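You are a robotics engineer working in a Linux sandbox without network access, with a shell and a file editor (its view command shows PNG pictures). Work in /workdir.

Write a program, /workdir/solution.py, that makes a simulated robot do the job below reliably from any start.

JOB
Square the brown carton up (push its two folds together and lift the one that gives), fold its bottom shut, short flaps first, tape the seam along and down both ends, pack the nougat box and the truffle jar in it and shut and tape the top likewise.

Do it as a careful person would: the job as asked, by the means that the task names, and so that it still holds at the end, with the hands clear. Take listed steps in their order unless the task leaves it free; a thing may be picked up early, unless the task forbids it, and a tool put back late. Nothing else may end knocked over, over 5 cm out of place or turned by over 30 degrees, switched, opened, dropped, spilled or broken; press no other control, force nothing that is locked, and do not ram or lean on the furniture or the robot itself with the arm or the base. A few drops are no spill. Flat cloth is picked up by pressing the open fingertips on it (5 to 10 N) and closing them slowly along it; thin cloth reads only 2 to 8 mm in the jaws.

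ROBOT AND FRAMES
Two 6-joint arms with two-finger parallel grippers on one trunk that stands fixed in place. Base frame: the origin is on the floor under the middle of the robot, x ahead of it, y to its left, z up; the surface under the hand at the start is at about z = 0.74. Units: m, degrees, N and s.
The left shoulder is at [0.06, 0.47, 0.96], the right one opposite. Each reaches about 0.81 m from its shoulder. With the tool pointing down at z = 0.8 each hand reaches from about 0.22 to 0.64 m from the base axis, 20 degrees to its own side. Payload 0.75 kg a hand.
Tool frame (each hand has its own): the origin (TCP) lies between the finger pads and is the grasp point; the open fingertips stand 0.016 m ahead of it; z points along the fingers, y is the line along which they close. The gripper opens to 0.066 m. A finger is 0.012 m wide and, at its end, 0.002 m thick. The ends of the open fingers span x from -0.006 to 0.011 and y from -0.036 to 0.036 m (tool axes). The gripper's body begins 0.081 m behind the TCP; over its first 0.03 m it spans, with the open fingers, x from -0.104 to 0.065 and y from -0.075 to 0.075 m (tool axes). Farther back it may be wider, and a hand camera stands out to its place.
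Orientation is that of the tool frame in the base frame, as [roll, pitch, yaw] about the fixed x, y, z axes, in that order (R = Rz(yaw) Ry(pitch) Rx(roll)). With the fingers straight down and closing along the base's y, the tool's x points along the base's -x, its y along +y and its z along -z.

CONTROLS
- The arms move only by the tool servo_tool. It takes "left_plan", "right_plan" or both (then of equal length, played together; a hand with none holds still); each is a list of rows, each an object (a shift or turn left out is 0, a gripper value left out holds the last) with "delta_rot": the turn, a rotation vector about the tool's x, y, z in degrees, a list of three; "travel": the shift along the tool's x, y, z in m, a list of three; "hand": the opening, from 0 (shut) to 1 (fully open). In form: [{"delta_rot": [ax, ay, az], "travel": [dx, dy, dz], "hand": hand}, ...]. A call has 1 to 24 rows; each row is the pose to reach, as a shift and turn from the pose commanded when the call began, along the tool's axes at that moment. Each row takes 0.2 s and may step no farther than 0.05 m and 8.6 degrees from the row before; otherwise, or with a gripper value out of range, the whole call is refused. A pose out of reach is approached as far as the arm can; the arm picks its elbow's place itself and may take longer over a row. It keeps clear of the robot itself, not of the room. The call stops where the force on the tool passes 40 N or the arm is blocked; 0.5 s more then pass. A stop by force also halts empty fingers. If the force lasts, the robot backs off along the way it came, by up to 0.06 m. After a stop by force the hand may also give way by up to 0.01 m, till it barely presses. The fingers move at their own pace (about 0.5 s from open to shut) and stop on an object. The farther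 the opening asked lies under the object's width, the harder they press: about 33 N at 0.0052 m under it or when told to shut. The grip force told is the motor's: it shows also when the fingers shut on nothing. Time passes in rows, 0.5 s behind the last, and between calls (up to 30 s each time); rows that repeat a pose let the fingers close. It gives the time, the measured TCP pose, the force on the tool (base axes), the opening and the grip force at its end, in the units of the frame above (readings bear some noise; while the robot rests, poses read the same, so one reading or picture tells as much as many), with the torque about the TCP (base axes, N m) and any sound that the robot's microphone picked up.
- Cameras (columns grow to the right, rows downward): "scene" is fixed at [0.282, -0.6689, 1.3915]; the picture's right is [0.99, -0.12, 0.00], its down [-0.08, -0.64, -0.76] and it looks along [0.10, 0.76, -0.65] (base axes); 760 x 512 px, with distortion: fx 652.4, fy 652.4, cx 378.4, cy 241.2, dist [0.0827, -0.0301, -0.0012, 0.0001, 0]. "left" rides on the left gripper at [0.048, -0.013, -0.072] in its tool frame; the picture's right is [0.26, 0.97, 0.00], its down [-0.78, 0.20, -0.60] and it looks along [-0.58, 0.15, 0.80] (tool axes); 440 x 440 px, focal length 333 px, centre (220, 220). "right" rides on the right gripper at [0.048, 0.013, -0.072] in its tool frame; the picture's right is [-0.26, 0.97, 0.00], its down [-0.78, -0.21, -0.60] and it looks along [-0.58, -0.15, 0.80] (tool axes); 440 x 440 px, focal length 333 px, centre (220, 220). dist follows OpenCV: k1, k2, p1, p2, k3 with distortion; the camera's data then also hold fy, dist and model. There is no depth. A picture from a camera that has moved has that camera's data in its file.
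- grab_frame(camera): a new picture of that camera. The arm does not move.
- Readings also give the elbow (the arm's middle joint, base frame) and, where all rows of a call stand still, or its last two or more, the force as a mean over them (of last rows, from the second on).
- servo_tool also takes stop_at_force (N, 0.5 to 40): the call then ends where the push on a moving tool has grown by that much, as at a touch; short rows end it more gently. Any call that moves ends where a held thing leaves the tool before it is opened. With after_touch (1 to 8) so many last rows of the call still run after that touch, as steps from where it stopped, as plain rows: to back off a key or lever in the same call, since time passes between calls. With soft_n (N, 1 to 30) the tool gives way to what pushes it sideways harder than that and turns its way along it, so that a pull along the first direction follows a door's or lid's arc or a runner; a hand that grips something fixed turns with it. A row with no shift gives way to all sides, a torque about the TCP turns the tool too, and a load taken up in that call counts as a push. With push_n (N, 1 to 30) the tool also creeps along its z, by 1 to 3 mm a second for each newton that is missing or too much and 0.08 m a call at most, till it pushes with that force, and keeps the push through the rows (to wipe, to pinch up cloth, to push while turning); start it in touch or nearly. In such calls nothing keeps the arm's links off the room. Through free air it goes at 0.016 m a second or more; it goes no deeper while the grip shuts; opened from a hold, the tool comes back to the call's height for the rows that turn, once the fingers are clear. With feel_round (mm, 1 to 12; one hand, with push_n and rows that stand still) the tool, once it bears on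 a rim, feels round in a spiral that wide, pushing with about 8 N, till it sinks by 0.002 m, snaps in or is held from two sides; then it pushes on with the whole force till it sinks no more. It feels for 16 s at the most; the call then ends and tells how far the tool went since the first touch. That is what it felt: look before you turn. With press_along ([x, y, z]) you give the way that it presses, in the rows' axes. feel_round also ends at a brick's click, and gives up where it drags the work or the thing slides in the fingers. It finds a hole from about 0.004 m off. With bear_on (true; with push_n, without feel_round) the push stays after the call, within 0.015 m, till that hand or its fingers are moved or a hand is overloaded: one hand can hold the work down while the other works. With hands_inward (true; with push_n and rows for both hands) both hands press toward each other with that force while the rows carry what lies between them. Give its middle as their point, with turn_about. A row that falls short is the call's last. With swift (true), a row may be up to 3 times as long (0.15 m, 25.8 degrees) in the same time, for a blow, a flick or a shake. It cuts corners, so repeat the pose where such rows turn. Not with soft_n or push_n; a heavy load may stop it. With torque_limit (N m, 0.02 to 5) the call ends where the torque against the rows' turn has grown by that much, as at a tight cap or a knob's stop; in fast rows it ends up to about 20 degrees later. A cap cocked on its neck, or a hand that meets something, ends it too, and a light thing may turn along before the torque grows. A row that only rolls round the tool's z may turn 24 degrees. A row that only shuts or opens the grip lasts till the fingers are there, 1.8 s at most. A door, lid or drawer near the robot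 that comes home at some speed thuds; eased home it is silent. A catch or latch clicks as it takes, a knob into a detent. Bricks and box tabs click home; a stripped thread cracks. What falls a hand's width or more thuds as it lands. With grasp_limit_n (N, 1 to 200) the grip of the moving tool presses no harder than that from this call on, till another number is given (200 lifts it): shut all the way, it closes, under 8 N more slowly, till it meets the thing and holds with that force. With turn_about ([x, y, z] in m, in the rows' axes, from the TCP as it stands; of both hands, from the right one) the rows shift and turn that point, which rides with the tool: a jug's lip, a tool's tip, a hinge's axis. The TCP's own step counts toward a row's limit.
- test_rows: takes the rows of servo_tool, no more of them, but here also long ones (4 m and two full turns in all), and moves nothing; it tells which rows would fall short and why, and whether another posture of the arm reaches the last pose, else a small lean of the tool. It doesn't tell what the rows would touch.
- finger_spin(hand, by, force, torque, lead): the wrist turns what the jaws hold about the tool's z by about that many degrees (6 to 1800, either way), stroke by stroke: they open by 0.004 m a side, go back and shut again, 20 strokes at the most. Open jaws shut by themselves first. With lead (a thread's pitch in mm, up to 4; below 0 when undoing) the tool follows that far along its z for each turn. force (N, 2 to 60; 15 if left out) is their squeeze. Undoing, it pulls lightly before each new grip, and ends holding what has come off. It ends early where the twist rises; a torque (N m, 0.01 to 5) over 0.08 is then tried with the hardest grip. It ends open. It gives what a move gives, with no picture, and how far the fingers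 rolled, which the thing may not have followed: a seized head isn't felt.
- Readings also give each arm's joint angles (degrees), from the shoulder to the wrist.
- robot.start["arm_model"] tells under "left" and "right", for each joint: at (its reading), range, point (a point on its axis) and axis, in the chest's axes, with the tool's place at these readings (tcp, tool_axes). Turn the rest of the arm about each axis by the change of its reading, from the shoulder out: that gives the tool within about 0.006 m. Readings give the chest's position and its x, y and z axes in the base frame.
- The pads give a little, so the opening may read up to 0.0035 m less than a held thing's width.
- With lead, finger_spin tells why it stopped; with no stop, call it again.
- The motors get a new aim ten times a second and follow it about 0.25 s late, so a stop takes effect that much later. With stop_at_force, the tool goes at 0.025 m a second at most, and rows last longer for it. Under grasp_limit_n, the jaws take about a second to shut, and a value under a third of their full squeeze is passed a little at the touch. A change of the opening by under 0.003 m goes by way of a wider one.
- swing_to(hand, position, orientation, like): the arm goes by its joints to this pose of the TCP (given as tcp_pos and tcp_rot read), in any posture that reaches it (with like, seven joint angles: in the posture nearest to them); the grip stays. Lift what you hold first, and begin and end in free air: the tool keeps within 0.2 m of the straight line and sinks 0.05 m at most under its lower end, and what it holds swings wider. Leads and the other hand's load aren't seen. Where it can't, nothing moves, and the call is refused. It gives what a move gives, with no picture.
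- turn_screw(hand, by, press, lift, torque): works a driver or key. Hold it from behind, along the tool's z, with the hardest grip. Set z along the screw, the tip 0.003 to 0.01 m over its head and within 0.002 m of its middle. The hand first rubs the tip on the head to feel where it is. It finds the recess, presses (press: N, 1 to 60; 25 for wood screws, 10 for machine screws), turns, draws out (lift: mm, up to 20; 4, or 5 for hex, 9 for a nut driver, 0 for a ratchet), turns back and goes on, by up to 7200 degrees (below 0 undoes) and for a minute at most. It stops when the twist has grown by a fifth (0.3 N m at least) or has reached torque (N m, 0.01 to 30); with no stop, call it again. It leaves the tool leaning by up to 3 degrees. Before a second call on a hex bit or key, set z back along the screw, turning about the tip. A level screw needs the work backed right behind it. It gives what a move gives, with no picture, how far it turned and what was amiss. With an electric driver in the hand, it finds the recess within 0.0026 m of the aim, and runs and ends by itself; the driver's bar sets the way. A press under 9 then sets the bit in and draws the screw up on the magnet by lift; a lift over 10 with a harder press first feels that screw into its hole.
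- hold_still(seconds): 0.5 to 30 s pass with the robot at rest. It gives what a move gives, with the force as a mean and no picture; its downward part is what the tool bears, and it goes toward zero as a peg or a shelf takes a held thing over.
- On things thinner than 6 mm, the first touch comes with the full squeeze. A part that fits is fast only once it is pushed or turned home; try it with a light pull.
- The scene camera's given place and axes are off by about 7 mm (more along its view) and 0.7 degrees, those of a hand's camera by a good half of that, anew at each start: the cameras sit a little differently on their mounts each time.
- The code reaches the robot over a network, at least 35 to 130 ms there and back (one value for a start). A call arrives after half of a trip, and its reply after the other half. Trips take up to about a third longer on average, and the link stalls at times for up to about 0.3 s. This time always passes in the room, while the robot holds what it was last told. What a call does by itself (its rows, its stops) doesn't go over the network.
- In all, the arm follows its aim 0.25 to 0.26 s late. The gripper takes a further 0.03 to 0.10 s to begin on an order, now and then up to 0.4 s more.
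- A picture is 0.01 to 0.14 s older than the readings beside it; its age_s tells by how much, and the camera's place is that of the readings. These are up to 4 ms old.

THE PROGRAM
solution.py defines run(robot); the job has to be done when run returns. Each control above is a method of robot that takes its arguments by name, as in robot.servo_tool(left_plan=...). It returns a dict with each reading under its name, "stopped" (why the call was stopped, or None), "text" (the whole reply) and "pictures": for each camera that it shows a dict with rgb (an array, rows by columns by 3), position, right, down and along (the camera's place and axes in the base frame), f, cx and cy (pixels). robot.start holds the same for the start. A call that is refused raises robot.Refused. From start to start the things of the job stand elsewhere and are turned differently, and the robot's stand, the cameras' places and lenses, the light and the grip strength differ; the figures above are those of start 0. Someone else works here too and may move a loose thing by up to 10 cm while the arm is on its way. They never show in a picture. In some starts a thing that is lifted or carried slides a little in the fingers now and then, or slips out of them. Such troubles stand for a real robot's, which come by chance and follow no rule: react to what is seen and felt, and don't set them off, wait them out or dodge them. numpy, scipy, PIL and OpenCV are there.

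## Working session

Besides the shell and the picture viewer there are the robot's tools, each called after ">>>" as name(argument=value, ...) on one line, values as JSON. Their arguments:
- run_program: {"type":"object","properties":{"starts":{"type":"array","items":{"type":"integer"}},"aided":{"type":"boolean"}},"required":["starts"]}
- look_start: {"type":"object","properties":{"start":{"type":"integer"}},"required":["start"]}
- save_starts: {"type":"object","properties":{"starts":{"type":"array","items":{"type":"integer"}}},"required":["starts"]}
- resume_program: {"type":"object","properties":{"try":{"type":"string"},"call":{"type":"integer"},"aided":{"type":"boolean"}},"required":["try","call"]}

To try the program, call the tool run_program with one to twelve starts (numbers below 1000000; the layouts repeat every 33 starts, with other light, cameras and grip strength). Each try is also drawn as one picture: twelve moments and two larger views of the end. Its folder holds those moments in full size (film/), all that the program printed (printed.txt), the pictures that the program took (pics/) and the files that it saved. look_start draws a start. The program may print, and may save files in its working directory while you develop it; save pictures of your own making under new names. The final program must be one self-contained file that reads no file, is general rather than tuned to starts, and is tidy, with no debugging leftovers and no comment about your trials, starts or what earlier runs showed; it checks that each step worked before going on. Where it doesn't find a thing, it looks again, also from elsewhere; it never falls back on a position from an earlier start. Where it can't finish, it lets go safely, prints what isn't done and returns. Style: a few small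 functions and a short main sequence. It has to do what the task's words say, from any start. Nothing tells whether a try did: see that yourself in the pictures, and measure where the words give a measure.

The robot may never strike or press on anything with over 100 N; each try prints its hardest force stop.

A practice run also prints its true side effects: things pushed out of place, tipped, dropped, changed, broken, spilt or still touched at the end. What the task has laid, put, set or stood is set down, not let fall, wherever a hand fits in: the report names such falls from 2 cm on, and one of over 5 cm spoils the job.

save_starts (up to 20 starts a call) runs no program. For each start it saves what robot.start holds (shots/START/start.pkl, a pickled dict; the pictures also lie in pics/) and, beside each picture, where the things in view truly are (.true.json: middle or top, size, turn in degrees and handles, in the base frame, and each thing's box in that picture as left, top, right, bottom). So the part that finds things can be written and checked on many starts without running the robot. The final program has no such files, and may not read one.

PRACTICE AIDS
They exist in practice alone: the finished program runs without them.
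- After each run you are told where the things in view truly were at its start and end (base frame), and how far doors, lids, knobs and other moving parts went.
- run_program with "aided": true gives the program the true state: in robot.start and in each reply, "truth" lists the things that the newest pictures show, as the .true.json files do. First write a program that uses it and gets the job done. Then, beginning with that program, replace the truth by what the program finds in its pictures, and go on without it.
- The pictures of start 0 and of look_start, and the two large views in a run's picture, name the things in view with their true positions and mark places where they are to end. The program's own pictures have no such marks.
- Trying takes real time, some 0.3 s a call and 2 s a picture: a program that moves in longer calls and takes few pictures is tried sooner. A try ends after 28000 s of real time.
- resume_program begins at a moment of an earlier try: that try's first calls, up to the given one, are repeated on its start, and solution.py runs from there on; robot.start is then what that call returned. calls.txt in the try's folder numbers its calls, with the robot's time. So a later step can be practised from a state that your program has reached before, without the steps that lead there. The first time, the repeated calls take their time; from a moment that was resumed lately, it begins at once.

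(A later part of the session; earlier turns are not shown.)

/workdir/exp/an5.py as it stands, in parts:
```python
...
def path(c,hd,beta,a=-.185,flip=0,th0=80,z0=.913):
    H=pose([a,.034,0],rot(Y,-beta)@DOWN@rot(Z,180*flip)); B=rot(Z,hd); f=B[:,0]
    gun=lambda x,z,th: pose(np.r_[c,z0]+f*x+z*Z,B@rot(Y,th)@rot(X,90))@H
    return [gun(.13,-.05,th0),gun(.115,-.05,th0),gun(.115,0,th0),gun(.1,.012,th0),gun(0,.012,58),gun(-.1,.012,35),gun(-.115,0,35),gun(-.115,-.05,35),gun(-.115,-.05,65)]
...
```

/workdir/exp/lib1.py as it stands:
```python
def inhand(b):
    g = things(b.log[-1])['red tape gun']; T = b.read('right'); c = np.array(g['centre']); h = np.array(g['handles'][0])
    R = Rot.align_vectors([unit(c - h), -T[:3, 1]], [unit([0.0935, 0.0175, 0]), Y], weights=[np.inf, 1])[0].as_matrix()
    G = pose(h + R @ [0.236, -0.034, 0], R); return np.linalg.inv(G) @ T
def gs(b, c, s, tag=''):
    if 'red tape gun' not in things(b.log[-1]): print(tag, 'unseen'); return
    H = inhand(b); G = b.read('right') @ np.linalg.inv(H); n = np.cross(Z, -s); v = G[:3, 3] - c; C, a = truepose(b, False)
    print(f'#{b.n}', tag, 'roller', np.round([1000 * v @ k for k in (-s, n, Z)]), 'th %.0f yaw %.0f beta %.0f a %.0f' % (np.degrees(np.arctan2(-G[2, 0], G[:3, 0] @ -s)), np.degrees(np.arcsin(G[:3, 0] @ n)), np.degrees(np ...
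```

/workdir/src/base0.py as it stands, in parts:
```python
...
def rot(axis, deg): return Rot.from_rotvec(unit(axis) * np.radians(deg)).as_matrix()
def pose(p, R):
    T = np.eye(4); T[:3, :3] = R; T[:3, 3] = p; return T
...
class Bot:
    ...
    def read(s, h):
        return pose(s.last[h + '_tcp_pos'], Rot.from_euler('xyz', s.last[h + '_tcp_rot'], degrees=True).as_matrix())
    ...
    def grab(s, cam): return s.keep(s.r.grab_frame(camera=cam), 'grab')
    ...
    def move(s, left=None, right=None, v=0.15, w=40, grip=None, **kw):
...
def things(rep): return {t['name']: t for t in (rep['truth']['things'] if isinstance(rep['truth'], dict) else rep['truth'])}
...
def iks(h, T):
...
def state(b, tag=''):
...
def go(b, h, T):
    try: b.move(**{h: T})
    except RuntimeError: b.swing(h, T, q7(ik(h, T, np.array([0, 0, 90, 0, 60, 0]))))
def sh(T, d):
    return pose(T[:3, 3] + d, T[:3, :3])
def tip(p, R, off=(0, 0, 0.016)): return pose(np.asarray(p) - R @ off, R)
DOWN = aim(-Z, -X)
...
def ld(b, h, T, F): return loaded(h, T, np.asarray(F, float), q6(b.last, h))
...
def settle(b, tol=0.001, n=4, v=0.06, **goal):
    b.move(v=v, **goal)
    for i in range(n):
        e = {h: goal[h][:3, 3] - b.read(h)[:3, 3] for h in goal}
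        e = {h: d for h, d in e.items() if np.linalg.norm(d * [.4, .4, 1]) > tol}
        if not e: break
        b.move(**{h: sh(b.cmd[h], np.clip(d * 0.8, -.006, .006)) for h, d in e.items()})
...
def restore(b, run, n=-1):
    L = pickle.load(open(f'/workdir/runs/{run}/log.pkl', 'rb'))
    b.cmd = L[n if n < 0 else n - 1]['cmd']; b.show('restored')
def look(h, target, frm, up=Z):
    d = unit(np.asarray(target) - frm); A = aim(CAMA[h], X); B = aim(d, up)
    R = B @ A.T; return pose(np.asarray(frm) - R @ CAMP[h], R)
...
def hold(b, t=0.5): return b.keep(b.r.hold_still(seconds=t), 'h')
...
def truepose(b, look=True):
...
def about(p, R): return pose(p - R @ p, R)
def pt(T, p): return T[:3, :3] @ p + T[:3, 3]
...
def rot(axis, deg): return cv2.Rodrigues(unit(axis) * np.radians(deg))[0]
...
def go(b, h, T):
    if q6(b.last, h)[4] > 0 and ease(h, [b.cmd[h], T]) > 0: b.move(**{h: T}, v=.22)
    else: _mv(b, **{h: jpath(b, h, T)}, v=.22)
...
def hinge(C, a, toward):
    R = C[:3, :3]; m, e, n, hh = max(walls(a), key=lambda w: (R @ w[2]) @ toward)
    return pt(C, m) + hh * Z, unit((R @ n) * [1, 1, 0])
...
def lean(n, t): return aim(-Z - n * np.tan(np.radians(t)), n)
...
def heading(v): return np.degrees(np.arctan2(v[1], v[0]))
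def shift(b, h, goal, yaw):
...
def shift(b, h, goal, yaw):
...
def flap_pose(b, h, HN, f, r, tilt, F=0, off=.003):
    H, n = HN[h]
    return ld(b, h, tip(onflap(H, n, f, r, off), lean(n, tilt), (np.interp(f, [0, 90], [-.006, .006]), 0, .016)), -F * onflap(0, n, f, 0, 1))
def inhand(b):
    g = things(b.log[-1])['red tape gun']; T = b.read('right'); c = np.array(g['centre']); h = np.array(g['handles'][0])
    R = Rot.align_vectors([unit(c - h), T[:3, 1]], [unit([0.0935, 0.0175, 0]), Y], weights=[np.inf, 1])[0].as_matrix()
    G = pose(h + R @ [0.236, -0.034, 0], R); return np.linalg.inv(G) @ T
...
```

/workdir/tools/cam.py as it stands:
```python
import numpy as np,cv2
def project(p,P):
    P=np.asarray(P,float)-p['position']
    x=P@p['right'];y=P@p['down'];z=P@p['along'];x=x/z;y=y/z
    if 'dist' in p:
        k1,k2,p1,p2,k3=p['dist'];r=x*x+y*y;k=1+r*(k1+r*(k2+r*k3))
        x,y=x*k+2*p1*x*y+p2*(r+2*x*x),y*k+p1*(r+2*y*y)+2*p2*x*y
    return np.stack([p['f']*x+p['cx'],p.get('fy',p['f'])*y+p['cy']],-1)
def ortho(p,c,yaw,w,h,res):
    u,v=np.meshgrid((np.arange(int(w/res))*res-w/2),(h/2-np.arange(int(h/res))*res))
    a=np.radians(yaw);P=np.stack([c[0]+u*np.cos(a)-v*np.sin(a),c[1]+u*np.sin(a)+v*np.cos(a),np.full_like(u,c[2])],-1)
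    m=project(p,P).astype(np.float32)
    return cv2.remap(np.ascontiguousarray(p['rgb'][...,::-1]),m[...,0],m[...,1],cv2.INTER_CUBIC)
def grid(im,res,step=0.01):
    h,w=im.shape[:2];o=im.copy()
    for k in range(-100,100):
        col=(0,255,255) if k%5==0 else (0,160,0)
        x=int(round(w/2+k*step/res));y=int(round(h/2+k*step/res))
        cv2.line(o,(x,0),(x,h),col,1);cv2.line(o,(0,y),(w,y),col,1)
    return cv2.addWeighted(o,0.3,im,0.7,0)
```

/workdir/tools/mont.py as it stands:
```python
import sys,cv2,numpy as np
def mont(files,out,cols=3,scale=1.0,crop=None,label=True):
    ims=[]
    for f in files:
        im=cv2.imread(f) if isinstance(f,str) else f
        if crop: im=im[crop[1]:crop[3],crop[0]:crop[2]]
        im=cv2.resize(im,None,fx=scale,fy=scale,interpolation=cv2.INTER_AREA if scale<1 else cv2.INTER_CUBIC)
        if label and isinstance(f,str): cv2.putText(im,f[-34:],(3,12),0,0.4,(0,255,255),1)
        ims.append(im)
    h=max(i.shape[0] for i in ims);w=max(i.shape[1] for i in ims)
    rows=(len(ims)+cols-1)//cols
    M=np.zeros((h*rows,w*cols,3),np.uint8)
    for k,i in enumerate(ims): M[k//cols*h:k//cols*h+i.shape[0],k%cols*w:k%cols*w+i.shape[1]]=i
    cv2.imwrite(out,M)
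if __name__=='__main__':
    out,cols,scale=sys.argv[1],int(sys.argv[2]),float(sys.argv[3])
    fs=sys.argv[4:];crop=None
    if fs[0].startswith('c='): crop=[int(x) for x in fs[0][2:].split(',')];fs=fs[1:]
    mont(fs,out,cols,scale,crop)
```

```bash
cd /workdir && sed -i "s/, 'box', np.round/, 'Mn %.2f' % (np.array(b.last['right_wrist_torque']) @ n), 'box', np.round/" exp/lib1.py && cat > exp/e17.py <<'E'
def main(b):
    restore(b, '035_start26'); b.grab('scene'); hold(b); H = inhand(b)
    C, a = truepose(b); c = C[:3, 3] + .052 * Z; n = hinge(C, a, Y)[1]; s = np.cross(Z, n); B = rot(Z, heading(-s))
    gun = lambda x, z, th, F=(0, 0): ld(b, 'right', pose(c - s * x + z * Z, B @ rot(Y, th) @ rot(X, 90)) @ H, -s * F[0] + Z * (F[1] + 3))
    def seq(*rows):
        for x, z, th, F, pic in rows:
            b.move(right=gun(x, z, th, F), v=.04, w=20); gs(b, c, s, f'{x} {z} {th} {F}')
            if pic: b.grab('scene')
    seq((.125, -.045, 98, (0, 0), 0), (.098, -.04, 98, (-4, 0), 0), (.098, -.02, 98, (-4, 2), 0), (.098, .0, 98, (-4, 2), 1), (.105, .025, 95, (-1, 3), 0), (.08, .025, 80, (0, 3), 0), (.07, .012, 70, (0, -5), 0), (.02, .012, 70, (-1, -6), 1))
    b.move(left=sh(b.cmd['left'], .06 * Z), grip={'left': 1})
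    L = lambda z, F=0: ld(b, 'left', tip(c + .058 * n + z * Z, lean(n, 50), (.008, 0, .016)), -F * Z)
    b.move(left=sh(b.cmd['left'], .09 * n)); go(b, 'left', sh(L(.04), .02 * n)); settle(b, left=L(.01)); b.move(left=L(0, 16), v=.04); state(b); b.grab('scene'); print('RESUME', b.n)
    seq((-.04, .012, 55, (-1, -6), 0), (-.095, .012, 38, (-1, -6), 1), (-.125, .012, 35, (0, 0), 0), (-.12, -.008, 35, (0, 0), 1), (-.10, -.008, 35, (4, 0), 0), (-.10, -.03, 35, (4, -2), 0), (-.10, -.055, 35, (4, -2), 1), (-.105, -.055, 50, (4, 0), 0), (-.105, -.055, 65, (4, 0), 1), (-.11, -.055, 80, (4, 0), 1), (-.15, -.045, 80, (0, 0), 1))
    b.grab('left'); state(b)
E
cat src/base0.py exp/lib1.py exp/e17.py > solution.py
```

```text
(no output)
```

>>> resume_program(try="runs/035_start26", call=243, aided=true)

```text
start 26: the program ran to its end; ended at 373 s after 20 calls; force stops 0; side effects: order front bottom is still touched; order gun is still touched; picture: runs/038_start26/film.png
truly, at the start (base frame, m): brown carton middle [0.455, 0.02, 0.742], turned -90.0 degrees; nougat box middle [0.508, 0.251, 0.757], turned -147.0 degrees; brown carton inside top [0.41, 0.02, 0.813], turned -90.0 degrees; truffle jar middle [0.363, -0.264, 0.776], turned -54.0 degrees; brown carton back bottom flap middle [0.369, -0.12, 0.751], turned to 0.0 degrees (shut 90.0, open 0.0); brown carton left bottom flap middle [0.373, 0.05, 0.748], turned to 0.0 degrees (shut 90.0, open 0.0); brown carton front bottom flap middle [0.369, 0.02, 0.742], turned to 0.0 degrees (shut 90.0, open 0.0); brown carton left wall middle [0.455, 0.05, 0.748], turned to 2.0 degrees (shut 90.0, open 0.0); brown carton back wall middle [0.455, -0.12, 0.751], turned to 178.0 degrees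 (shut 90.0, open 0.0); brown carton right wall middle [0.455, -0.15, 0.744], turned to 2.0 degrees (shut 90.0, open 0.0); brown carton left top flap middle [0.537, 0.05, 0.748], turned to 0.0 degrees (shut 90.0, open 0.0); brown carton back top flap middle [0.541, -0.12, 0.751], turned to 0.0 degrees (shut 90.0, open 0.0); brown carton right top flap middle [0.537, -0.15, 0.744], turned to -0.0 degrees (shut 90.0, open 0.0); brown carton front top flap middle [0.541, 0.02, 0.742], turned to 0.0 degrees (shut 90.0, open 0.0); red tape gun middle [0.489, -0.416, 0.769], turned 10.0 degrees
truly, at the end (base frame, m): brown carton middle [0.405, 0.091, 0.861], turned 147.0 degrees; nougat box middle [0.451, 0.496, 0.757], turned -178.0 degrees; brown carton inside top [0.366, 0.031, 0.906], turned 147.0 degrees; brown carton front bottom flap middle [0.385, 0.061, 0.912], turned to 90.3 degrees (shut 90.0, open 0.0); red tape gun middle [0.293, 0.077, 1.068], turned -33.0 degrees; brown carton right bottom flap middle [0.31, 0.067, 0.908], turned to 90.0 degrees (shut 90.0, open 0.0); brown carton left bottom flap middle [0.421, -0.005, 0.908], turned to 90.0 degrees (shut 90.0, open 0.0); brown carton back bottom flap middle [0.345, 0.001, 0.912], turned to 90.3 degrees (shut 90.0, open 0.0); brown carton right wall middle [0.28, 0.087, 0.861], turned to 89.7 degrees (shut 90.0, open 0.0); brown carton left wall middle [0.451, -0.025, 0.861], turned to 89.7 degrees (shut 90.0, open 0.0); brown carton back wall middle [0.326, -0.029, 0.861], turned to 90.3 degrees (shut 90.0, open 0.0); brown carton left top flap middle [0.45, -0.025, 0.779], turned to 0.0 degrees (shut 90.0, open 0.0); brown carton back top flap middle [0.326, -0.029, 0.775], turned to 0.7 degrees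 (shut 90.0, open 0.0); leaflet middle [0.824, -0.05, 0.873], turned -90.0 degrees
truly, parts that move: brown carton back bottom flap turns from 90 (shut) to 0 (open) degrees: 0 at the start, 0 to 90.3 on the way, 90.3 at the end; brown carton left bottom flap turns from 90 (shut) to 0 (open) degrees: 0 at the start, 0 to 90 on the way, 90 at the end; brown carton front bottom flap turns from 90 (shut) to 0 (open) degrees: 0 at the start, 0 to 90.4 on the way, 90.3 at the end; brown carton left wall turns from 90 (shut) to 0 (open) degrees: 2 at the start, 2 to 89.7 on the way, 89.7 at the end; brown carton back wall turns from 90 (shut) to 0 (open) degrees: 178 at the start, 90.3 to 178 on the way, 90.3 at the end; brown carton right wall turns from 90 (shut) to 0 (open) degrees: 2 at the start, 2 to 89.7 on the way, 89.7 at the end; brown carton left top flap turns from 90 (shut) to 0 (open) degrees: 0 at the start, 0 to 0 on the way, 0 at the end; brown carton back top flap turns from 90 (shut) to 0 (open) degrees: 0 at the start, 0 to 0.7 on the way, 0.7 at the end
```

```bash
cd /workdir && d=$(ls -d runs/* | tail -1); cut -c1-220 $d/out.txt | head -40; python3 tools/mont.py view/a.jpg 4 1.4 c=120,100,420,340 $(ls $d/pics/*scene.png | tail -n +2)
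```

```text
#0 restored l p [0.2996 0.0676 0.9291] dp [ 2.8 -9.3 24.4] dr [-2.1 -2.9 -1. ] F [0.2, 3.0, 15.8] gap 0.0345
#0 restored r p [ 0.4915 -0.0457  1.0662] dp [-8.9  3.4 -8. ] dr [-0.7  1.1  0.2] F [-9.8, -9.4, -9.6] gap 0.0216
#3 0.125 -0.045 98 (0, 0) roller [117.  -0. -45.] th 98 yaw 0 beta 50 a -199 gap 0.0216 F [ -6. -15. -10.] Mn -0.08 box [  0.   0. -52.] 147 
#4 0.098 -0.04 98 (-4, 0) roller [115.  -3. -61.] th 93 yaw -2 beta 49 a -200 gap 0.0223 F [12. 20. -1.] Mn -0.62 box [  0.   0. -52.] 147 
#5 0.098 -0.02 98 (-4, 2) roller [116.  -2. -36.] th 92 yaw -1 beta 49 a -199 gap 0.0223 F [ 3. -4. -9.] Mn -0.77 box [ -0.  -0. -52.] 147 rip
#6 0.098 0.0 98 (-4, 2) roller [113.  -1.  -9.] th 92 yaw 0 beta 50 a -200 gap 0.0223 F [ -0. -12. -11.] Mn -0.71 box [ -1.  -0. -51.] 147 rip
#8 0.105 0.025 95 (-1, 3) roller [94.  3. 29.] th 94 yaw 1 beta 50 a -200 gap 0.0219 F [ -7. -18. -13.] Mn 0.11 box [  0.   0. -52.] 147 rip
#9 0.08 0.025 80 (0, 3) roller [71.  5. 14.] th 80 yaw -0 beta 50 a -200 gap 0.0216 F [ 1. 20.  2.] Mn 0.22 box [  0.   0. -52.] 147 
#10 0.07 0.012 70 (0, -5) roller [72.  1. 10.] th 68 yaw -0 beta 49 a -200 gap 0.0216 F [-1. 13. 11.] Mn -0.22 box [  0.   0. -52.] 147 rip
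#11 0.02 0.012 70 (-1, -6) roller [21. -2. 10.] th 68 yaw -0 beta 50 a -200 gap 0.0216 F [  4. -11.  -2.] Mn -0.28 box [  0.   0. -52.] 147 rip
#18 t=369  Bb=90 Bf=90 Bl=90 Br=90 a=89.7 ([0.405, 0.091, 0.861], 147.0, 90) 
RESUME 19
#20 -0.04 0.012 55 (-1, -6) roller [-40.  -3.  11.] th 52 yaw -0 beta 50 a -199 gap 0.0216 F [  9. -15.  -4.] Mn -0.29 box [  0.   0. -52.] 147 rip, rip
@ rot(X, 90)) @ H, -s * F[0] + Z * (F[1] + 3))
                                     ~~^^^^^^^^^^^^^^^^^^^^^^^^^^^^^^^^^^^^^^^^^^^^^^^^^^^^^^^^^^^^^^^^^^^^^^^^^^^^^^^^^^^^^^^^^^^^^^^^^^
  File "solution.py", line 145, in ld
    def ld(b, h, T, F): return loaded(h, T, np.asarray(F, float), q6(b.last, h))
                               ~~~~~~^^^^^^^^^^^^^^^^^^^^^^^^^^^^^^^^^^^^^^^^^^^
  File "solution.py", line 143, in loaded
    q = ik(h, T, near, -5); _, pt, ax = chain(h, q)
                                        ~~~~~^^^^^^
  File "solution.py", line 80, in chain
    q = np.asarray(q) * SG[h]
        ~~~~~~~~~~~~~~^~~~~~~
TypeError: unsupported operand type(s) for *: 'NoneType' and 'float'
```

View /workdir/view/a.jpg

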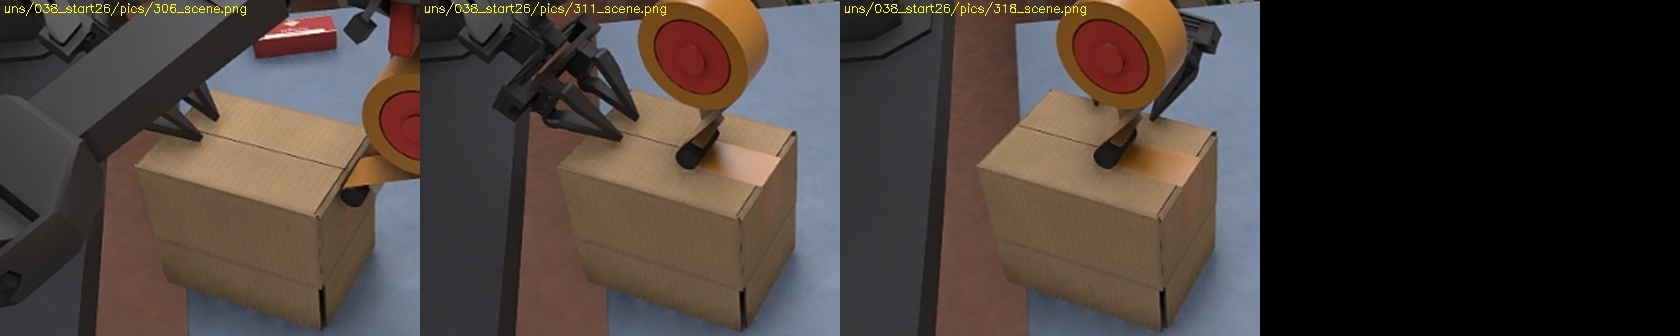

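```bash
cd /workdir && python3 - <<'E'
exec(open('/workdir/src/base0.py').read())
np.set_printoptions(precision=0,suppress=True,linewidth=200)
H=pose([-.199,.034,-.007],rot(Y,-50)@DOWN@rot(Z,180))
for c,hd in (((.366,.031),-33),((.38,-.02),-33),((.366,.0),-20)):
  B=rot(Z,hd); f=B[:,0]
  for th in (25,35,45,55,65):
    T=pose(np.r_[c,.913]+f*-.125-.03*Z,B@rot(Y,th)@rot(X,90))@H
    print(c,hd,th,np.array(iks('right',T)[:1]))
E
```

```text
(0.366, 0.031) -33 25 []
(0.366, 0.031) -33 35 []
(0.366, 0.031) -33 45 []
(0.366, 0.031) -33 55 []
(0.366, 0.031) -33 65 [[ 86.  40.  37. -38.  76.  20.]]
(0.38, -0.02) -33 25 [[100.  61.  26. -71.  91.  15.]]
(0.38, -0.02) -33 35 [[ 98.  50.  39. -64.  86.  21.]]
(0.38, -0.02) -33 45 [[ 94.  40.  48. -56.  80.  25.]]
(0.38, -0.02) -33 55 [[ 90.  32.  56. -48.  73.  26.]]
(0.38, -0.02) -33 65 [[ 84.  26.  62. -39.  67.  26.]]
(0.366, 0.0) -20 25 [[105.  39.  69. -74.  78.  32.]]
(0.366, 0.0) -20 35 [[102.  32.  71. -67.  72.  31.]]
(0.366, 0.0) -20 45 [[ 98.  26.  74. -58.  66.  29.]]
(0.366, 0.0) -20 55 [[ 92.  20.  75. -48.  61.  25.]]
(0.366, 0.0) -20 65 [[ 85.  16.  77. -36.  55.  18.]]
```

```bash
cd /workdir && cat > exp/e18.py <<'E'
def main(b):
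    restore(b, '038_start26', 18); b.grab('scene'); C, a = truepose(b); c0 = C[:3, 3]
    b.move(v=.04, w=10, **{h: [sh(about(c0, rot(Z, 13 * u)) @ b.cmd[h], u * np.array([.01, -.045, 0])) for u in (.25, .5, .75, 1)] for h in ('left', 'right')})
    b.grab('scene'); hold(b); H = inhand(b); state(b); print('RESUME', b.n)
    C, a = truepose(b); c = C[:3, 3] + .052 * Z; n = hinge(C, a, Y)[1]; s = np.cross(Z, n); B = rot(Z, heading(-s))
    gun = lambda x, z, th, F=(0, 0): ld(b, 'right', pose(c - s * x + z * Z, B @ rot(Y, th) @ rot(X, 90)) @ H, -s * F[0] + Z * (F[1] + 3))
    def seq(*rows):
        for x, z, th, F, pic in rows:
            b.move(right=gun(x, z, th, F), v=.04, w=20); gs(b, c, s, f'{x} {z} {th} {F}')
            if pic: b.grab('scene')
    seq((-.04, .012, 55, (-1, -6), 0), (-.095, .012, 38, (-1, -6), 1), (-.125, .012, 35, (0, 0), 0), (-.12, -.008, 35, (0, 0), 1), (-.10, -.008, 35, (4, 0), 0), (-.10, -.03, 35, (4, -2), 0), (-.10, -.055, 35, (4, -2), 1), (-.105, -.055, 50, (4, 0), 0), (-.105, -.055, 65, (4, 0), 1), (-.11, -.055, 80, (4, 0), 1), (-.15, -.045, 80, (0, 0), 1))
    state(b); b.move(left=sh(b.cmd['left'], .08 * Z)); b.move(right=sh(b.cmd['right'], .1 * Z)); b.move(right=sh(b.cmd['right'], [.1, -.3, 0])); b.grab('scene')
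    go(b, 'left', look('left', c + .1 * s - .03 * Z, c + .2 * s + .12 * n + .12 * Z, -Z)); b.grab('left'); state(b)
E
cat src/base0.py exp/lib1.py exp/e18.py > solution.py
```

```text
(no output)
```

>>> resume_program(try="runs/038_start26", call=261, aided=true)

```text
start 26: the program ran to its end; ended at 377 s after 5 calls; force stops 0; side effects: order front bottom is still touched; order gun is still touched; picture: runs/039_start26/film.png
truly, at the start (base frame, m): brown carton middle [0.455, 0.02, 0.742], turned -90.0 degrees; nougat box middle [0.508, 0.251, 0.757], turned -147.0 degrees; brown carton inside top [0.41, 0.02, 0.813], turned -90.0 degrees; truffle jar middle [0.363, -0.264, 0.776], turned -54.0 degrees; brown carton back bottom flap middle [0.369, -0.12, 0.751], turned to 0.0 degrees (shut 90.0, open 0.0); brown carton left bottom flap middle [0.373, 0.05, 0.748], turned to 0.0 degrees (shut 90.0, open 0.0); brown carton front bottom flap middle [0.369, 0.02, 0.742], turned to 0.0 degrees (shut 90.0, open 0.0); brown carton left wall middle [0.455, 0.05, 0.748], turned to 2.0 degrees (shut 90.0, open 0.0); brown carton back wall middle [0.455, -0.12, 0.751], turned to 178.0 degrees (shut 90.0, open 0.0); brown carton right wall middle [0.455, -0.15, 0.744], turned to 2.0 degrees (shut 90.0, open 0.0); brown carton left top flap middle [0.537, 0.05, 0.748], turned to 0.0 degrees (shut 90.0, open 0.0); brown carton back top flap middle [0.541, -0.12, 0.751], turned to 0.0 degrees (shut 90.0, open 0.0); brown carton right top flap middle [0.537, -0.15, 0.744], turned to -0.0 degrees (shut 90.0, open 0.0); brown carton front top flap middle [0.541, 0.02, 0.742], turned to 0.0 degrees (shut 90.0, open 0.0); red tape gun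 middle [0.489, -0.416, 0.769], turned 10.0 degrees
truly, at the end (base frame, m): brown carton middle [0.404, 0.089, 0.861], turned 147.0 degrees; nougat box middle [0.451, 0.496, 0.757], turned -178.0 degrees; brown carton inside top [0.364, 0.029, 0.906], turned 147.0 degrees; brown carton front bottom flap middle [0.384, 0.059, 0.912], turned to 90.3 degrees (shut 90.0, open 0.0); brown carton left bottom flap middle [0.419, -0.007, 0.908], turned to 90.0 degrees (shut 90.0, open 0.0); brown carton back bottom flap middle [0.344, -0.001, 0.912], turned to 90.3 degrees (shut 90.0, open 0.0); red tape gun middle [0.312, 0.063, 1.066], turned -39.0 degrees; brown carton right bottom flap middle [0.309, 0.065, 0.908], turned to 90.0 degrees (shut 90.0, open 0.0); brown carton left wall middle [0.449, -0.027, 0.861], turned to 89.7 degrees (shut 90.0, open 0.0); brown carton back wall middle [0.324, -0.031, 0.861], turned to 90.3 degrees (shut 90.0, open 0.0); brown carton right wall middle [0.279, 0.085, 0.861], turned to 89.7 degrees (shut 90.0, open 0.0); brown carton left top flap middle [0.449, -0.027, 0.779], turned to 0.0 degrees (shut 90.0, open 0.0); brown carton back top flap middle [0.325, -0.03, 0.775], turned to 2.7 degrees (shut 90.0, open 0.0); brown carton right top flap middle [0.279, 0.085, 0.779], turned to -0.0 degrees (shut 90.0, open 0.0); leaflet middle [0.824, -0.05, 0.873], turned -90.0 degrees
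truly, parts that move: brown carton back bottom flap turns from 90 (shut) to 0 (open) degrees: 0 at the start, 0 to 90.3 on the way, 90.3 at the end; brown carton left bottom flap turns from 90 (shut) to 0 (open) degrees: 0 at the start, 0 to 90 on the way, 90 at the end; brown carton front bottom flap turns from 90 (shut) to 0 (open) degrees: 0 at the start, 0 to 90.4 on the way, 90.3 at the end; brown carton left wall turns from 90 (shut) to 0 (open) degrees: 2 at the start, 2 to 89.7 on the way, 89.7 at the end; brown carton back wall turns from 90 (shut) to 0 (open) degrees: 178 at the start, 90.3 to 178 on the way, 90.3 at the end; brown carton right wall turns from 90 (shut) to 0 (open) degrees: 2 at the start, 2 to 89.7 on the way, 89.7 at the end; brown carton left top flap turns from 90 (shut) to 0 (open) degrees: 0 at the start, 0 to 0 on the way, 0 at the end; brown carton back top flap turns from 90 (shut) to 0 (open) degrees: 0 at the start, 0 to 3.3 on the way, 2.7 at the end
```

```bash
cd /workdir && d=$(ls -d runs/* | tail -1); cut -c1-220 $d/out.txt | head -40; python3 tools/mont.py view/a.jpg 4 1.0 c=0,40,440,400 $(ls $d/pics/*.png | tail -n +3)
```

```text
#0 restored l p [0.4007 0.0857 0.9299] dp [ 3.3 -8.1 26.8] dr [-4.1 -2.8 -0.8] F [4.2, -1.4, 17.5] gap 0.0655
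#0 restored r p [0.3486 0.0517 1.1209] dp [-2.6  2.   5.3] dr [-0.6 -1.2  0.8] F [-1.0, -6.2, -0.1] gap 0.0216
#4 t=373  Bb=90 Bf=90 Bl=90 Br=90 Tb=3 a=89.7 ([0.403, 0.088, 0.861], 147.0, 90) 
RESUME 4
#5 -0.04 0.012 55 (-1, -6) roller [ -4. -10.  13.] th 48 yaw -4 beta 48 a -200 gap 0.0225 F [ 14. -17.  -9.] Mn -0.65 box [ -0.   1. -52.] 147 rip
@ rot(X, 90)) @ H, -s * F[0] + Z * (F[1] + 3))
                                     ~~^^^^^^^^^^^^^^^^^^^^^^^^^^^^^^^^^^^^^^^^^^^^^^^^^^^^^^^^^^^^^^^^^^^^^^^^^^^^^^^^^^^^^^^^^^^^^^^^^^
  File "solution.py", line 145, in ld
    def ld(b, h, T, F): return loaded(h, T, np.asarray(F, float), q6(b.last, h))
                               ~~~~~~^^^^^^^^^^^^^^^^^^^^^^^^^^^^^^^^^^^^^^^^^^^
  File "solution.py", line 143, in loaded
    q = ik(h, T, near, -5); _, pt, ax = chain(h, q)
                                        ~~~~~^^^^^^
  File "solution.py", line 80, in chain
    q = np.asarray(q) * SG[h]
        ~~~~~~~~~~~~~~^~~~~~~
TypeError: unsupported operand type(s) for *: 'NoneType' and 'float'
Traceback (most recent call last):
  File "/workdir/tools/mont.py", line 19, in <module>
    mont(fs,out,cols,scale,crop)
    ~~~~^^^^^^^^^^^^^^^^^^^^^^^^
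  File "/workdir/tools/mont.py", line 10, in mont
    h=max(i.shape[0] for i in ims);w=max(i.shape[1] for i in ims)
ValueError: max() iterable argument is empty
```

View /workdir/view/a.jpg

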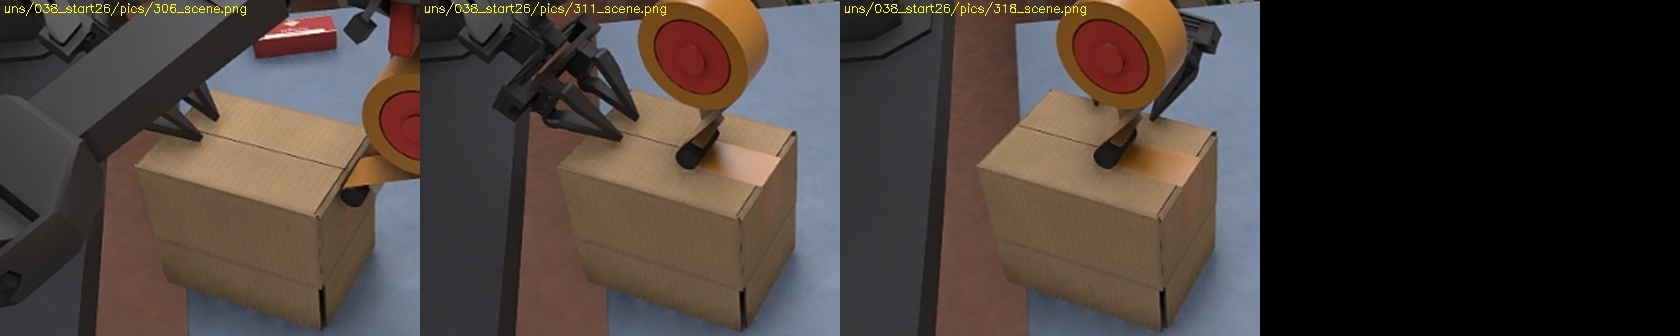

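```bash
cd /workdir && cat exp/an3.py | head -70; python3 - <<'E'
import sys; sys.path.insert(0,'/workdir/tools')
exec(open('/workdir/src/base0.py').read())
from cam import *
from mont import mont
L=pickle.load(open('/workdir/runs/035_start26/log.pkl','rb')); ims=[]
for l in L:
    if 'right' in l['pictures'] and len(ims)<3:
        p=l['pictures']['right']; g=things(l)['red tape gun']; Rg=rot(Z,g['yaw']); G=pose(np.array(g['handles'][0])+Rg@[0.236,-0.034,0],Rg)
        im=p['rgb'][...,::-1].copy()
        P=[[-.104+.055*np.cos(t),.06+.055*np.sin(t),.024] for t in np.linspace(0,6.28,40)]+[[a,b,.011] for a in np.linspace(-.295,-.162,15) for b in (.023,.045)]
        for u in project(p,[pt(G,np.array(x)) for x in P]): cv2.circle(im,tuple(map(int,u)),2,(0,255,0),-1)
        ims.append(im)
mont(ims,'view/a.jpg',3,.9)
E
```

```text
exec(open('/workdir/tools/fit0.py').read())
for h in('left','right'):
    A=[];B=[]
    for run in sys.argv[1:]:
      for l in pickle.load(open(run+'/log.pkl','rb')):
        if l['kind']!='move' or l['stopped']:continue
        q=q6(l,h);T=pose(l[h+'_tcp_pos'],Rot.from_euler('xyz',l[h+'_tcp_rot'],degrees=True).as_matrix())
        qc=ik(h,l['cmd'][h],q,-5);_,pt,ax=chain(h,q)
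        tau=np.cross(ax,T[:3,3]-pt)@l[h+'_contact_force']+ax@l[h+'_wrist_torque']
        A.append(np.radians(q-qc));B.append(tau)
    A=np.array(A);B=np.array(B)
    for j in range(6):
        k=np.polyfit(B[:,j],A[:,j],1);print(h,j,'K %.1f off %.2f deg, res %.2f deg, tau range'%(1/k[0],np.degrees(k[1]),np.degrees((A[:,j]-np.polyval(k,B[:,j])).std())),B[:,j].min().round(2),B[:,j].max().round(2),'free',np.abs(B[:9,j]).max().round(2))
```

View /workdir/view/a.jpg

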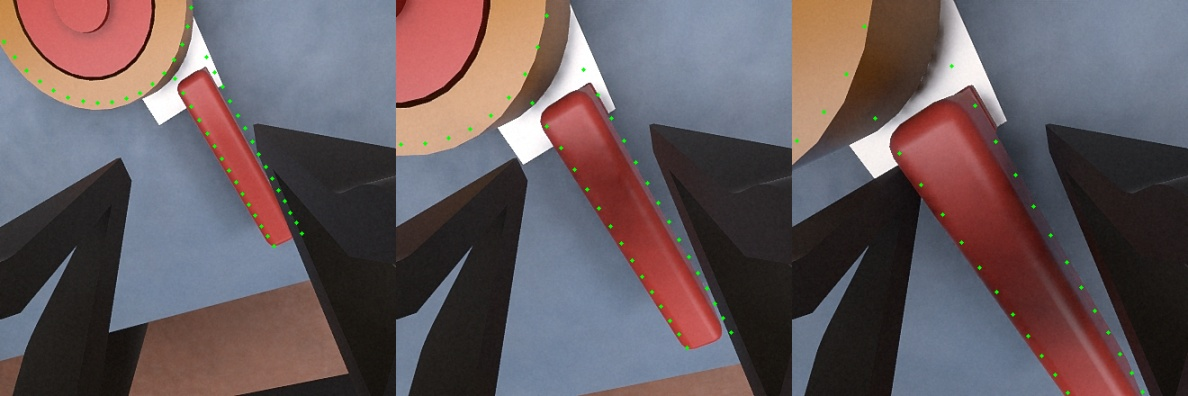

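```bash
cd /workdir && python3 - <<'E'
import pickle
for r in ('005_start26','005_start14','004_start2'):
    L=pickle.load(open(f'/workdir/runs/{r}/log.pkl','rb')); print(r,len(L),['truth' in l for l in L[:3]])
E
cat exp/e2.py; cat exp/an1.py exp/an2.py; grep -h -i "touch\|^{" runs/0{09,10,11,12,13}_start26/out.txt runs/0{09,10,11,12,13}_start26/printed.txt | head
```

```text
005_start26 92 [True, True, True]
005_start14 0 []
004_start2 16 [True, True, True]
def run(robot):
    b = Bot(robot); rng = np.random.default_rng(1)
    try:
        T = things(robot.start); c = (np.array(T['brown carton left wall']['pivot']) + T['brown carton right wall']['pivot']) / 2
        park = {h: pose([0.3, 0.5 * s, 1.02], aim(-Z, -X)) for h, s in (('left', 1), ('right', -1))}
        b.move(**park); b.grab('scene')
        for h, sg in (('left', 1), ('right', -1)):
            n = 0
            while n < 22:
                R = Rot.random(random_state=rng).as_matrix(); al = R @ CAMA[h]
                if al[2] > -0.62: continue
                p = c - R @ (CAMP[h] + 0.42 * unit(CAMA[h] + [0.15, 0, 0.1]))
                if p[2] < 0.95 or p[0] > 0.48 or p[0] < 0.15: continue
                q = ik(h, pose(p, R), np.array([30, 0, 90, 0, 60, 0]), 8)
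                if q is None or abs(q[3]) > 130 or abs(q[4]) < 15: continue
                try: b.swing(h, pose(p, R), q7(q))
                except robot.Refused as e:
                    print('ref', str(e)[:80]); continue
                b.grab(h); n += 1
            b.swing(h, park[h], q7([0, 0, 90, 0, 90, 0]))
    finally:
        b.save()
exec(open('/workdir/tools/fit0.py').read())
run=sys.argv[1]
L=pickle.load(open(run+'/log.pkl','rb'))
T=pose([0.455,-0.05,0.746],np.column_stack([-Y,Z,-X]));P=world(T,panels(2.4));out=[]
for l in L:
    if l['kind']!='grab': last=l;continue
    h,p=list(l['pictures'].items())[0]
    about=p['position'] if h=='scene' else np.array(last[h+'_tcp_pos'])
    x,res,n,obs,sd=fitcam(p,P,about)
    if h=='scene': print(np.degrees(x[:3]),x[3:]*1000,res,n);continue
    q=q6(last,h);_,pt,ax=chain(h,q);J=np.vstack([ax.T,np.cross(ax,about-pt).T])
    Rt=Rot.from_euler('xyz',last[h+'_tcp_rot'],degrees=True).as_matrix()
    if len(sys.argv)>2: print(h[0],np.round(q).astype(int),np.round(np.degrees(x[:3]),1),np.round(np.degrees(Rt.T@x[:3]),1),np.round(x[3:]*1000).astype(int),f'{res:.2f}',n)
    out.append(dict(h=h,q=q,x=x,obs=obs,p={k:v for k,v in p.items() if k!='rgb'},last=last,sd=sd))
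pickle.dump(out,open(run+'/fits.pkl','wb'))
exec(open('/workdir/tools/fit0.py').read())
def grav(h,q):
    T,pt,ax=chain(h,q);e,w=pt[2],pt[3]
    ms=[(0.8,SH[h]+.7*(e-SH[h]),2),(0.75,e+.6*(w-e),3),(0.9,w+0.075*T[:3,2],5),(0.12,w+0.08*T[:3,2]-0.07*T[:3,0],6)]
    return np.array([sum(m*9.81*ax[j]@np.cross(c-pt[j],-Z) for m,c,k in ms if j<k) for j in range(6)])
for run in sys.argv[1:]:
  F=pickle.load(open(run+'/fits.pkl','rb'))
  for h in('left','right'):
    D=[f for f in F if f['h']==h]
    for f in D:
        T,pt,ax=chain(h,f['q']);f['R']=T[:3,:3];f['c']=np.array(f['last'][h+'_tcp_pos']);f['J']=np.vstack([ax.T,np.cross(ax,f['c']-pt).T]);f['g']=grav(h,f['q'])
    for name,use in(('off',(0,0)),('+flex',(1,0)),('+lash',(0,1)),('both',(1,1))):
        def tw(f,v):
            dq=np.radians(v[6:12]+use[0]*v[12:18]*f['g']+use[1]*v[18:24]*np.tanh(f['g']/0.05))
            w=f['R']@np.radians(v[:3]);return f['J']@dq+np.r_[w,f['R']@v[3:6]/1000+np.cross(w,f['c']-f['p']['position'])]
        def res(v):
            o=[]
            for f in D:
                p=moved(f['p'],tw(f,v),f['c']);p['f']=p['f']*(1+v[24]/100)
                o.append(((project(p,f['obs'][0])-f['obs'][1])*f['obs'][2]).sum(1))
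            return np.concatenate(o+[v*0.02])
        R=least_squares(res,np.zeros(25),loss='soft_l1',f_scale=.3);v=R.x
        e=np.array([f['x']-tw(f,v) for f in D])
        print(h,name,f'{np.median(np.abs(R.fun)):.2f}',np.degrees(e[:,:3].std(0)),e[:,3:].std(0)*1000)
        if name in('off','both'):print('   mount',v[:6],'off',v[6:12],'\n   flex',v[12:18],'lash',v[18:24],'f',v[24:])
```

```bash
cd /workdir && ls runs/005_start27/; time python3 exp/an2.py runs/005_start26; python3 exp/an1.py runs/005_start26 v | tail -24
```

```text
film
film.png
log.pkl
pics
printed.txt
solution.py
left off 0.40 [0.21 0.17 0.16] [0.92 1.45 0.89]
   mount [  0.08   0.28 -36.32  -3.36 -26.8   -2.46] off [ -0.26   0.21  -0.27   0.15   1.19 -34.14] 
   flex [0. 0. 0. 0. 0. 0.] lash [0. 0. 0. 0. 0. 0.] f [0.82]
left +flex 0.35 [0.22 0.15 0.18] [1.01 1.5  0.92]
left +lash 0.37 [0.21 0.16 0.17] [0.97 1.49 0.96]
left both 0.34 [0.21 0.15 0.17] [1.01 1.5  0.9 ]
   mount [  0.08   0.2  -44.27  -5.99 -33.32  -0.92] off [ -0.2    0.33  -0.07   0.08   1.18 -42.  ] 
   flex [ 0.   -0.03 -0.07 -0.31  0.11 -8.16] lash [-0.    0.33 -0.07  0.03  0.03  0.36] f [0.01]
right off 0.29 [0.13 0.25 0.16] [1.77 1.13 0.61]
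   mount [ -0.2    0.25 -15.1    3.29 -10.6    0.13] off [ 0.06  0.22 -0.51 -0.34  0.79 15.28] 
   flex [0. 0. 0. 0. 0. 0.] lash [0. 0. 0. 0. 0. 0.] f [-0.19]
right +flex 0.27 [0.12 0.26 0.16] [1.77 1.15 0.55]
right +lash 0.29 [0.14 0.24 0.15] [1.56 1.13 0.62]
right both 0.26 [0.13 0.26 0.16] [1.77 1.16 0.56]
   mount [ -0.21   0.23 -26.75   5.95 -20.45   0.3 ] off [ 0.05  0.28 -0.36 -0.37  0.88 26.94] 
   flex [ 0.   -0.03  0.01  0.11  0.36 10.57] lash [-0.    0.28 -0.36 -0.   -0.08 -0.69] f [-0.34]
l [70 49 21 -7 98 82] [0.5 0.8 2.4] [-1.   0.2 -2.3] [-4  7 -3] 0.10 73
l [58 26 62  9 76 62] [0.9 1.5 2.1] [-1.   0.7 -2.4] [-4  6 -3] 0.09 71
r [  43   36   38  -11  102 -106] [-1.2  0.5 -0.3] [-1.3  0.2  0. ] [ 2 -1  2] 0.14 91
r [ 90  48  55 -50 113 -24] [-0.3 -0.5 -0.9] [-0.2  0.9  0.5] [-4 -1  2] 0.09 86
r [26 19 75 38 83 46] [-0.5  0.4  0.5] [ 0.7  0.3 -0. ] [0 3 3] 0.12 102
r [ 73  13  89 -21  82  18] [-0.7 -0.1 -0.6] [0.5 0.7 0.3] [-3  2  1] 0.11 83
r [ 61  -5 112 -33  60 -57] [-0.9 -0.3 -0.6] [-0.4  1.  -0. ] [ 0 -2  1] 0.19 106
r [ 71  11  89 -16  78  34] [-0.6 -0.2 -0.2] [ 0.6  0.3 -0. ] [-2  1  0] 0.11 74
r [ 28   4  99  26  75 -16] [-0.6  0.5  0.5] [ 0.1  0.9 -0.1] [-3  0  2] 0.13 98
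r [ 69 -17 142 -93  32 -83] [ 0.3 -1.2 -0.6] [-1.   0.9 -0.1] [ 4 -1  4] 0.33 131
r [ 14 -10 135  73  28 130] [0.  0.1 0.6] [ 0.3 -0.4 -0.3] [2 1 1] 0.15 81
r [  26    6   95    8   61 -115] [-1.   0.3 -0. ] [-0.9  0.4 -0.1] [-1 -2  1] 0.10 66
r [ 40  22  62  -5  95 -73] [-1.2  0.9  0.2] [-1.3  0.7 -0.4] [2 0 2] 0.17 122
r [ 46  18  69 -13  86 -86] [-1.3  0.7 -0.1] [-1.4  0.5 -0.3] [2 0 3] 0.20 121
r [ 23 -17 148  95  41   4] [ 0.6 -0.4  1.1] [-0.   1.1 -0.6] [-1  3  5] 0.13 96
r [  2   6 125  79  47 111] [ 0.1 -0.   0.5] [ 0.4 -0.3 -0.3] [3 0 2] 0.12 75
r [  3  12 111  73  69  52] [0.4 0.1 0.6] [ 0.6  0.5 -0.2] [2 0 3] 0.11 89
r [ 72  12  92 -32  84 -25] [-0.7 -0.3 -0.8] [-0.1  1.   0.4] [-2 -2  1] 0.10 99
r [ 25  18  77  22  93 -30] [-0.7  0.9  0.2] [-0.3  1.1  0.3] [-2 -1  2] 0.11 83
r [ 91  35  77 -51 102 -23] [-0.3 -0.6 -0.8] [-0.2  1.   0.5] [-3 -1  2] 0.13 88
r [ 12   5 110  64  64  45] [0.2 0.2 0.7] [ 0.5  0.5 -0.2] [1 2 4] 0.13 96
r [38 12 80 14 88 -7] [-0.7  0.5  0.1] [0.2 0.8 0.1] [-3  1  2] 0.15 184
r [ 12  -4 126  63  63  -2] [0.3 0.3 0.9] [ 0.   1.  -0.2] [-1  2  4] 0.10 100
r [ 89  27  85 -63  86 -90] [ 0.  -1.  -0.7] [-0.9  0.7  0.5] [-1 -3  4] 0.11 75
real	0m6.105s
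user	0m11.559s
sys	0m0.125s
```

```bash
cd /workdir && cat >> exp/lib1.py <<'E'
def longflaps(b, f0=0):
    b.grab('scene'); C, a = truepose(b)
    HN = {'left': hinge(C, a, Y), 'right': hinge(C, a, -Y)}
    P = lambda h, *a: flap_pose(b, h, HN, *a)
    b.move(grip={'left': 1, 'right': 1})
    for h in HN: go(b, h, sh(P(h, f0, .055, 60, 0, .025), .08 * Z + .03 * HN[h][1]))
    b.move(**{h: sh(P(h, f0, .055, 60, 0, .025), .03 * HN[h][1]) for h in HN})
    b.move(**{h: P(h, f0, .055, 60, 0, .025) for h in HN})
    b.move(v=.05, **{h: [P(h, x, .055, 60, np.clip(x / 10, 0, 5)) for x in np.linspace(f0 - 10, 90, 12)] for h in HN}); state(b, 'long'); hold(b, 4)
    b.move(v=.05, **{h: [P(h, x, .055, 60) for x in (70, 50, 30)] for h in HN}); b.move(**{h: sh(b.cmd[h], .08 * Z + .05 * HN[h][1]) for h in HN}); state(b, 'let go')
def takegun(b):
    b.grab('scene'); g = things(b.log[-1]).get('red tape gun', {'handles': [[.4, -.449, .769]], 'yaw': 10})
    Rg = rot(Z, g['yaw']); G = pose(np.array(g['handles'][0]) + Rg @ [0.236, -0.034, 0], Rg)
    H = pose([-0.19, 0.034, 0.0], rot(Z, -7 - g['yaw']) @ rot(Y, -15) @ DOWN @ rot(Z, 180))
    b.move(grip={'right': .7}); go(b, 'right', sh(G @ H, 0.15 * Z)); settle(b, .003, right=sh(G @ H, 0.04 * Z)); settle(b, .002, right=G @ H)
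    b.move(grip={'right': 0}); hold(b); b.move(right=sh(G @ H, 0.17 * Z), v=0.08); b.grab('right'); hold(b); return inhand(b)
def tape(b, H):
    b.grab('scene'); C, a = truepose(b); c = C[:3, 3] + .052 * Z; n = hinge(C, a, Y)[1]; s = np.cross(Z, n); B = rot(Z, heading(-s))
    gun = lambda x, z, th, F=(0, 0): ld(b, 'right', pose(c - s * x + z * Z, B @ rot(Y, th) @ rot(X, 90)) @ H, -s * F[0] + Z * (F[1] + 3))
    def seq(*rows):
        for x, z, th, F, pic in rows:
            b.move(right=gun(x, z, th, F), v=.04, w=20); gs(b, c, s, f'{x} {z} {th} {F}')
            if pic: b.grab('scene')
    go(b, 'right', sh(gun(.14, .03, 60), -.15 * n)); b.move(right=sh(gun(.15, -.04, 85), -.12 * n))
    L = lambda z, F=0: ld(b, 'left', tip(c + .065 * s + z * Z, lean(s, 55), (.008, 0, .016)), -F * Z)
    b.move(grip={'left': 1}); go(b, 'left', L(.09)); settle(b, left=L(.05))
    for f in (50, 60, 70, 80, 90):
        r = .054; b.move(left=L(r * np.cos(np.radians(f)), (f - 40) / 50 * 16), grip={'left': (2 * (.0715 - r * np.sin(np.radians(f)))) / .066}, v=.04)
    b.move(right=gun(.15, -.04, 85)); b.grab('scene'); state(b)
    seq((.125, -.045, 98, (0, 0), 0), (.098, -.04, 98, (-4, 0), 0), (.098, .0, 98, (-4, 2), 0), (.105, .025, 95, (-1, 3), 0), (.08, .025, 80, (0, 3), 0), (.07, .012, 70, (0, -5), 0), (.02, .012, 70, (-1, -6), 0))
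    b.move(left=sh(b.cmd['left'], .06 * Z), grip={'left': 1})
    L = lambda z, F=0: ld(b, 'left', tip(c + .058 * n + z * Z, lean(n, 50), (.008, 0, .016)), -F * Z)
    b.move(left=sh(b.cmd['left'], .09 * n)); go(b, 'left', sh(L(.04), .02 * n)); settle(b, left=L(.01)); b.move(left=L(0, 16), v=.04); state(b); print('RESUME', b.n)
    seq((-.04, .012, 55, (-1, -6), 0), (-.095, .012, 38, (-1, -6), 1), (-.125, .012, 35, (0, 0), 0), (-.12, -.008, 35, (0, 0), 1), (-.10, -.008, 35, (4, 0), 0), (-.10, -.03, 35, (4, -2), 0), (-.10, -.055, 35, (4, -2), 1), (-.105, -.055, 50, (4, 0), 0), (-.105, -.055, 65, (4, 0), 1), (-.11, -.055, 80, (4, 0), 1), (-.15, -.045, 80, (0, 0), 1))
    state(b); b.move(left=sh(b.cmd['left'], .08 * Z)); b.move(right=sh(b.cmd['right'], .1 * Z)); b.move(right=sh(b.cmd['right'], [.1, -.3, 0])); b.grab('scene')
    go(b, 'left', look('left', c + .1 * s - .03 * Z, c + .2 * s + .12 * n + .12 * Z, -Z)); b.grab('left'); state(b)
E
cat > exp/e19.py <<'E'
def main(b):
    restore(b, '030_start26', 11); b.grab('scene')
    shift(b, 'right', np.array([0.385, -0.025]), -25)
    b.move(right=sh(b.cmd['right'], [-.03, -.1, .0]))
    longflaps(b); H = takegun(b); print('RESUME', b.n); tape(b, H)
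E
cat src/base0.py exp/lib1.py exp/e19.py > solution.py
```

```text
(no output)
```

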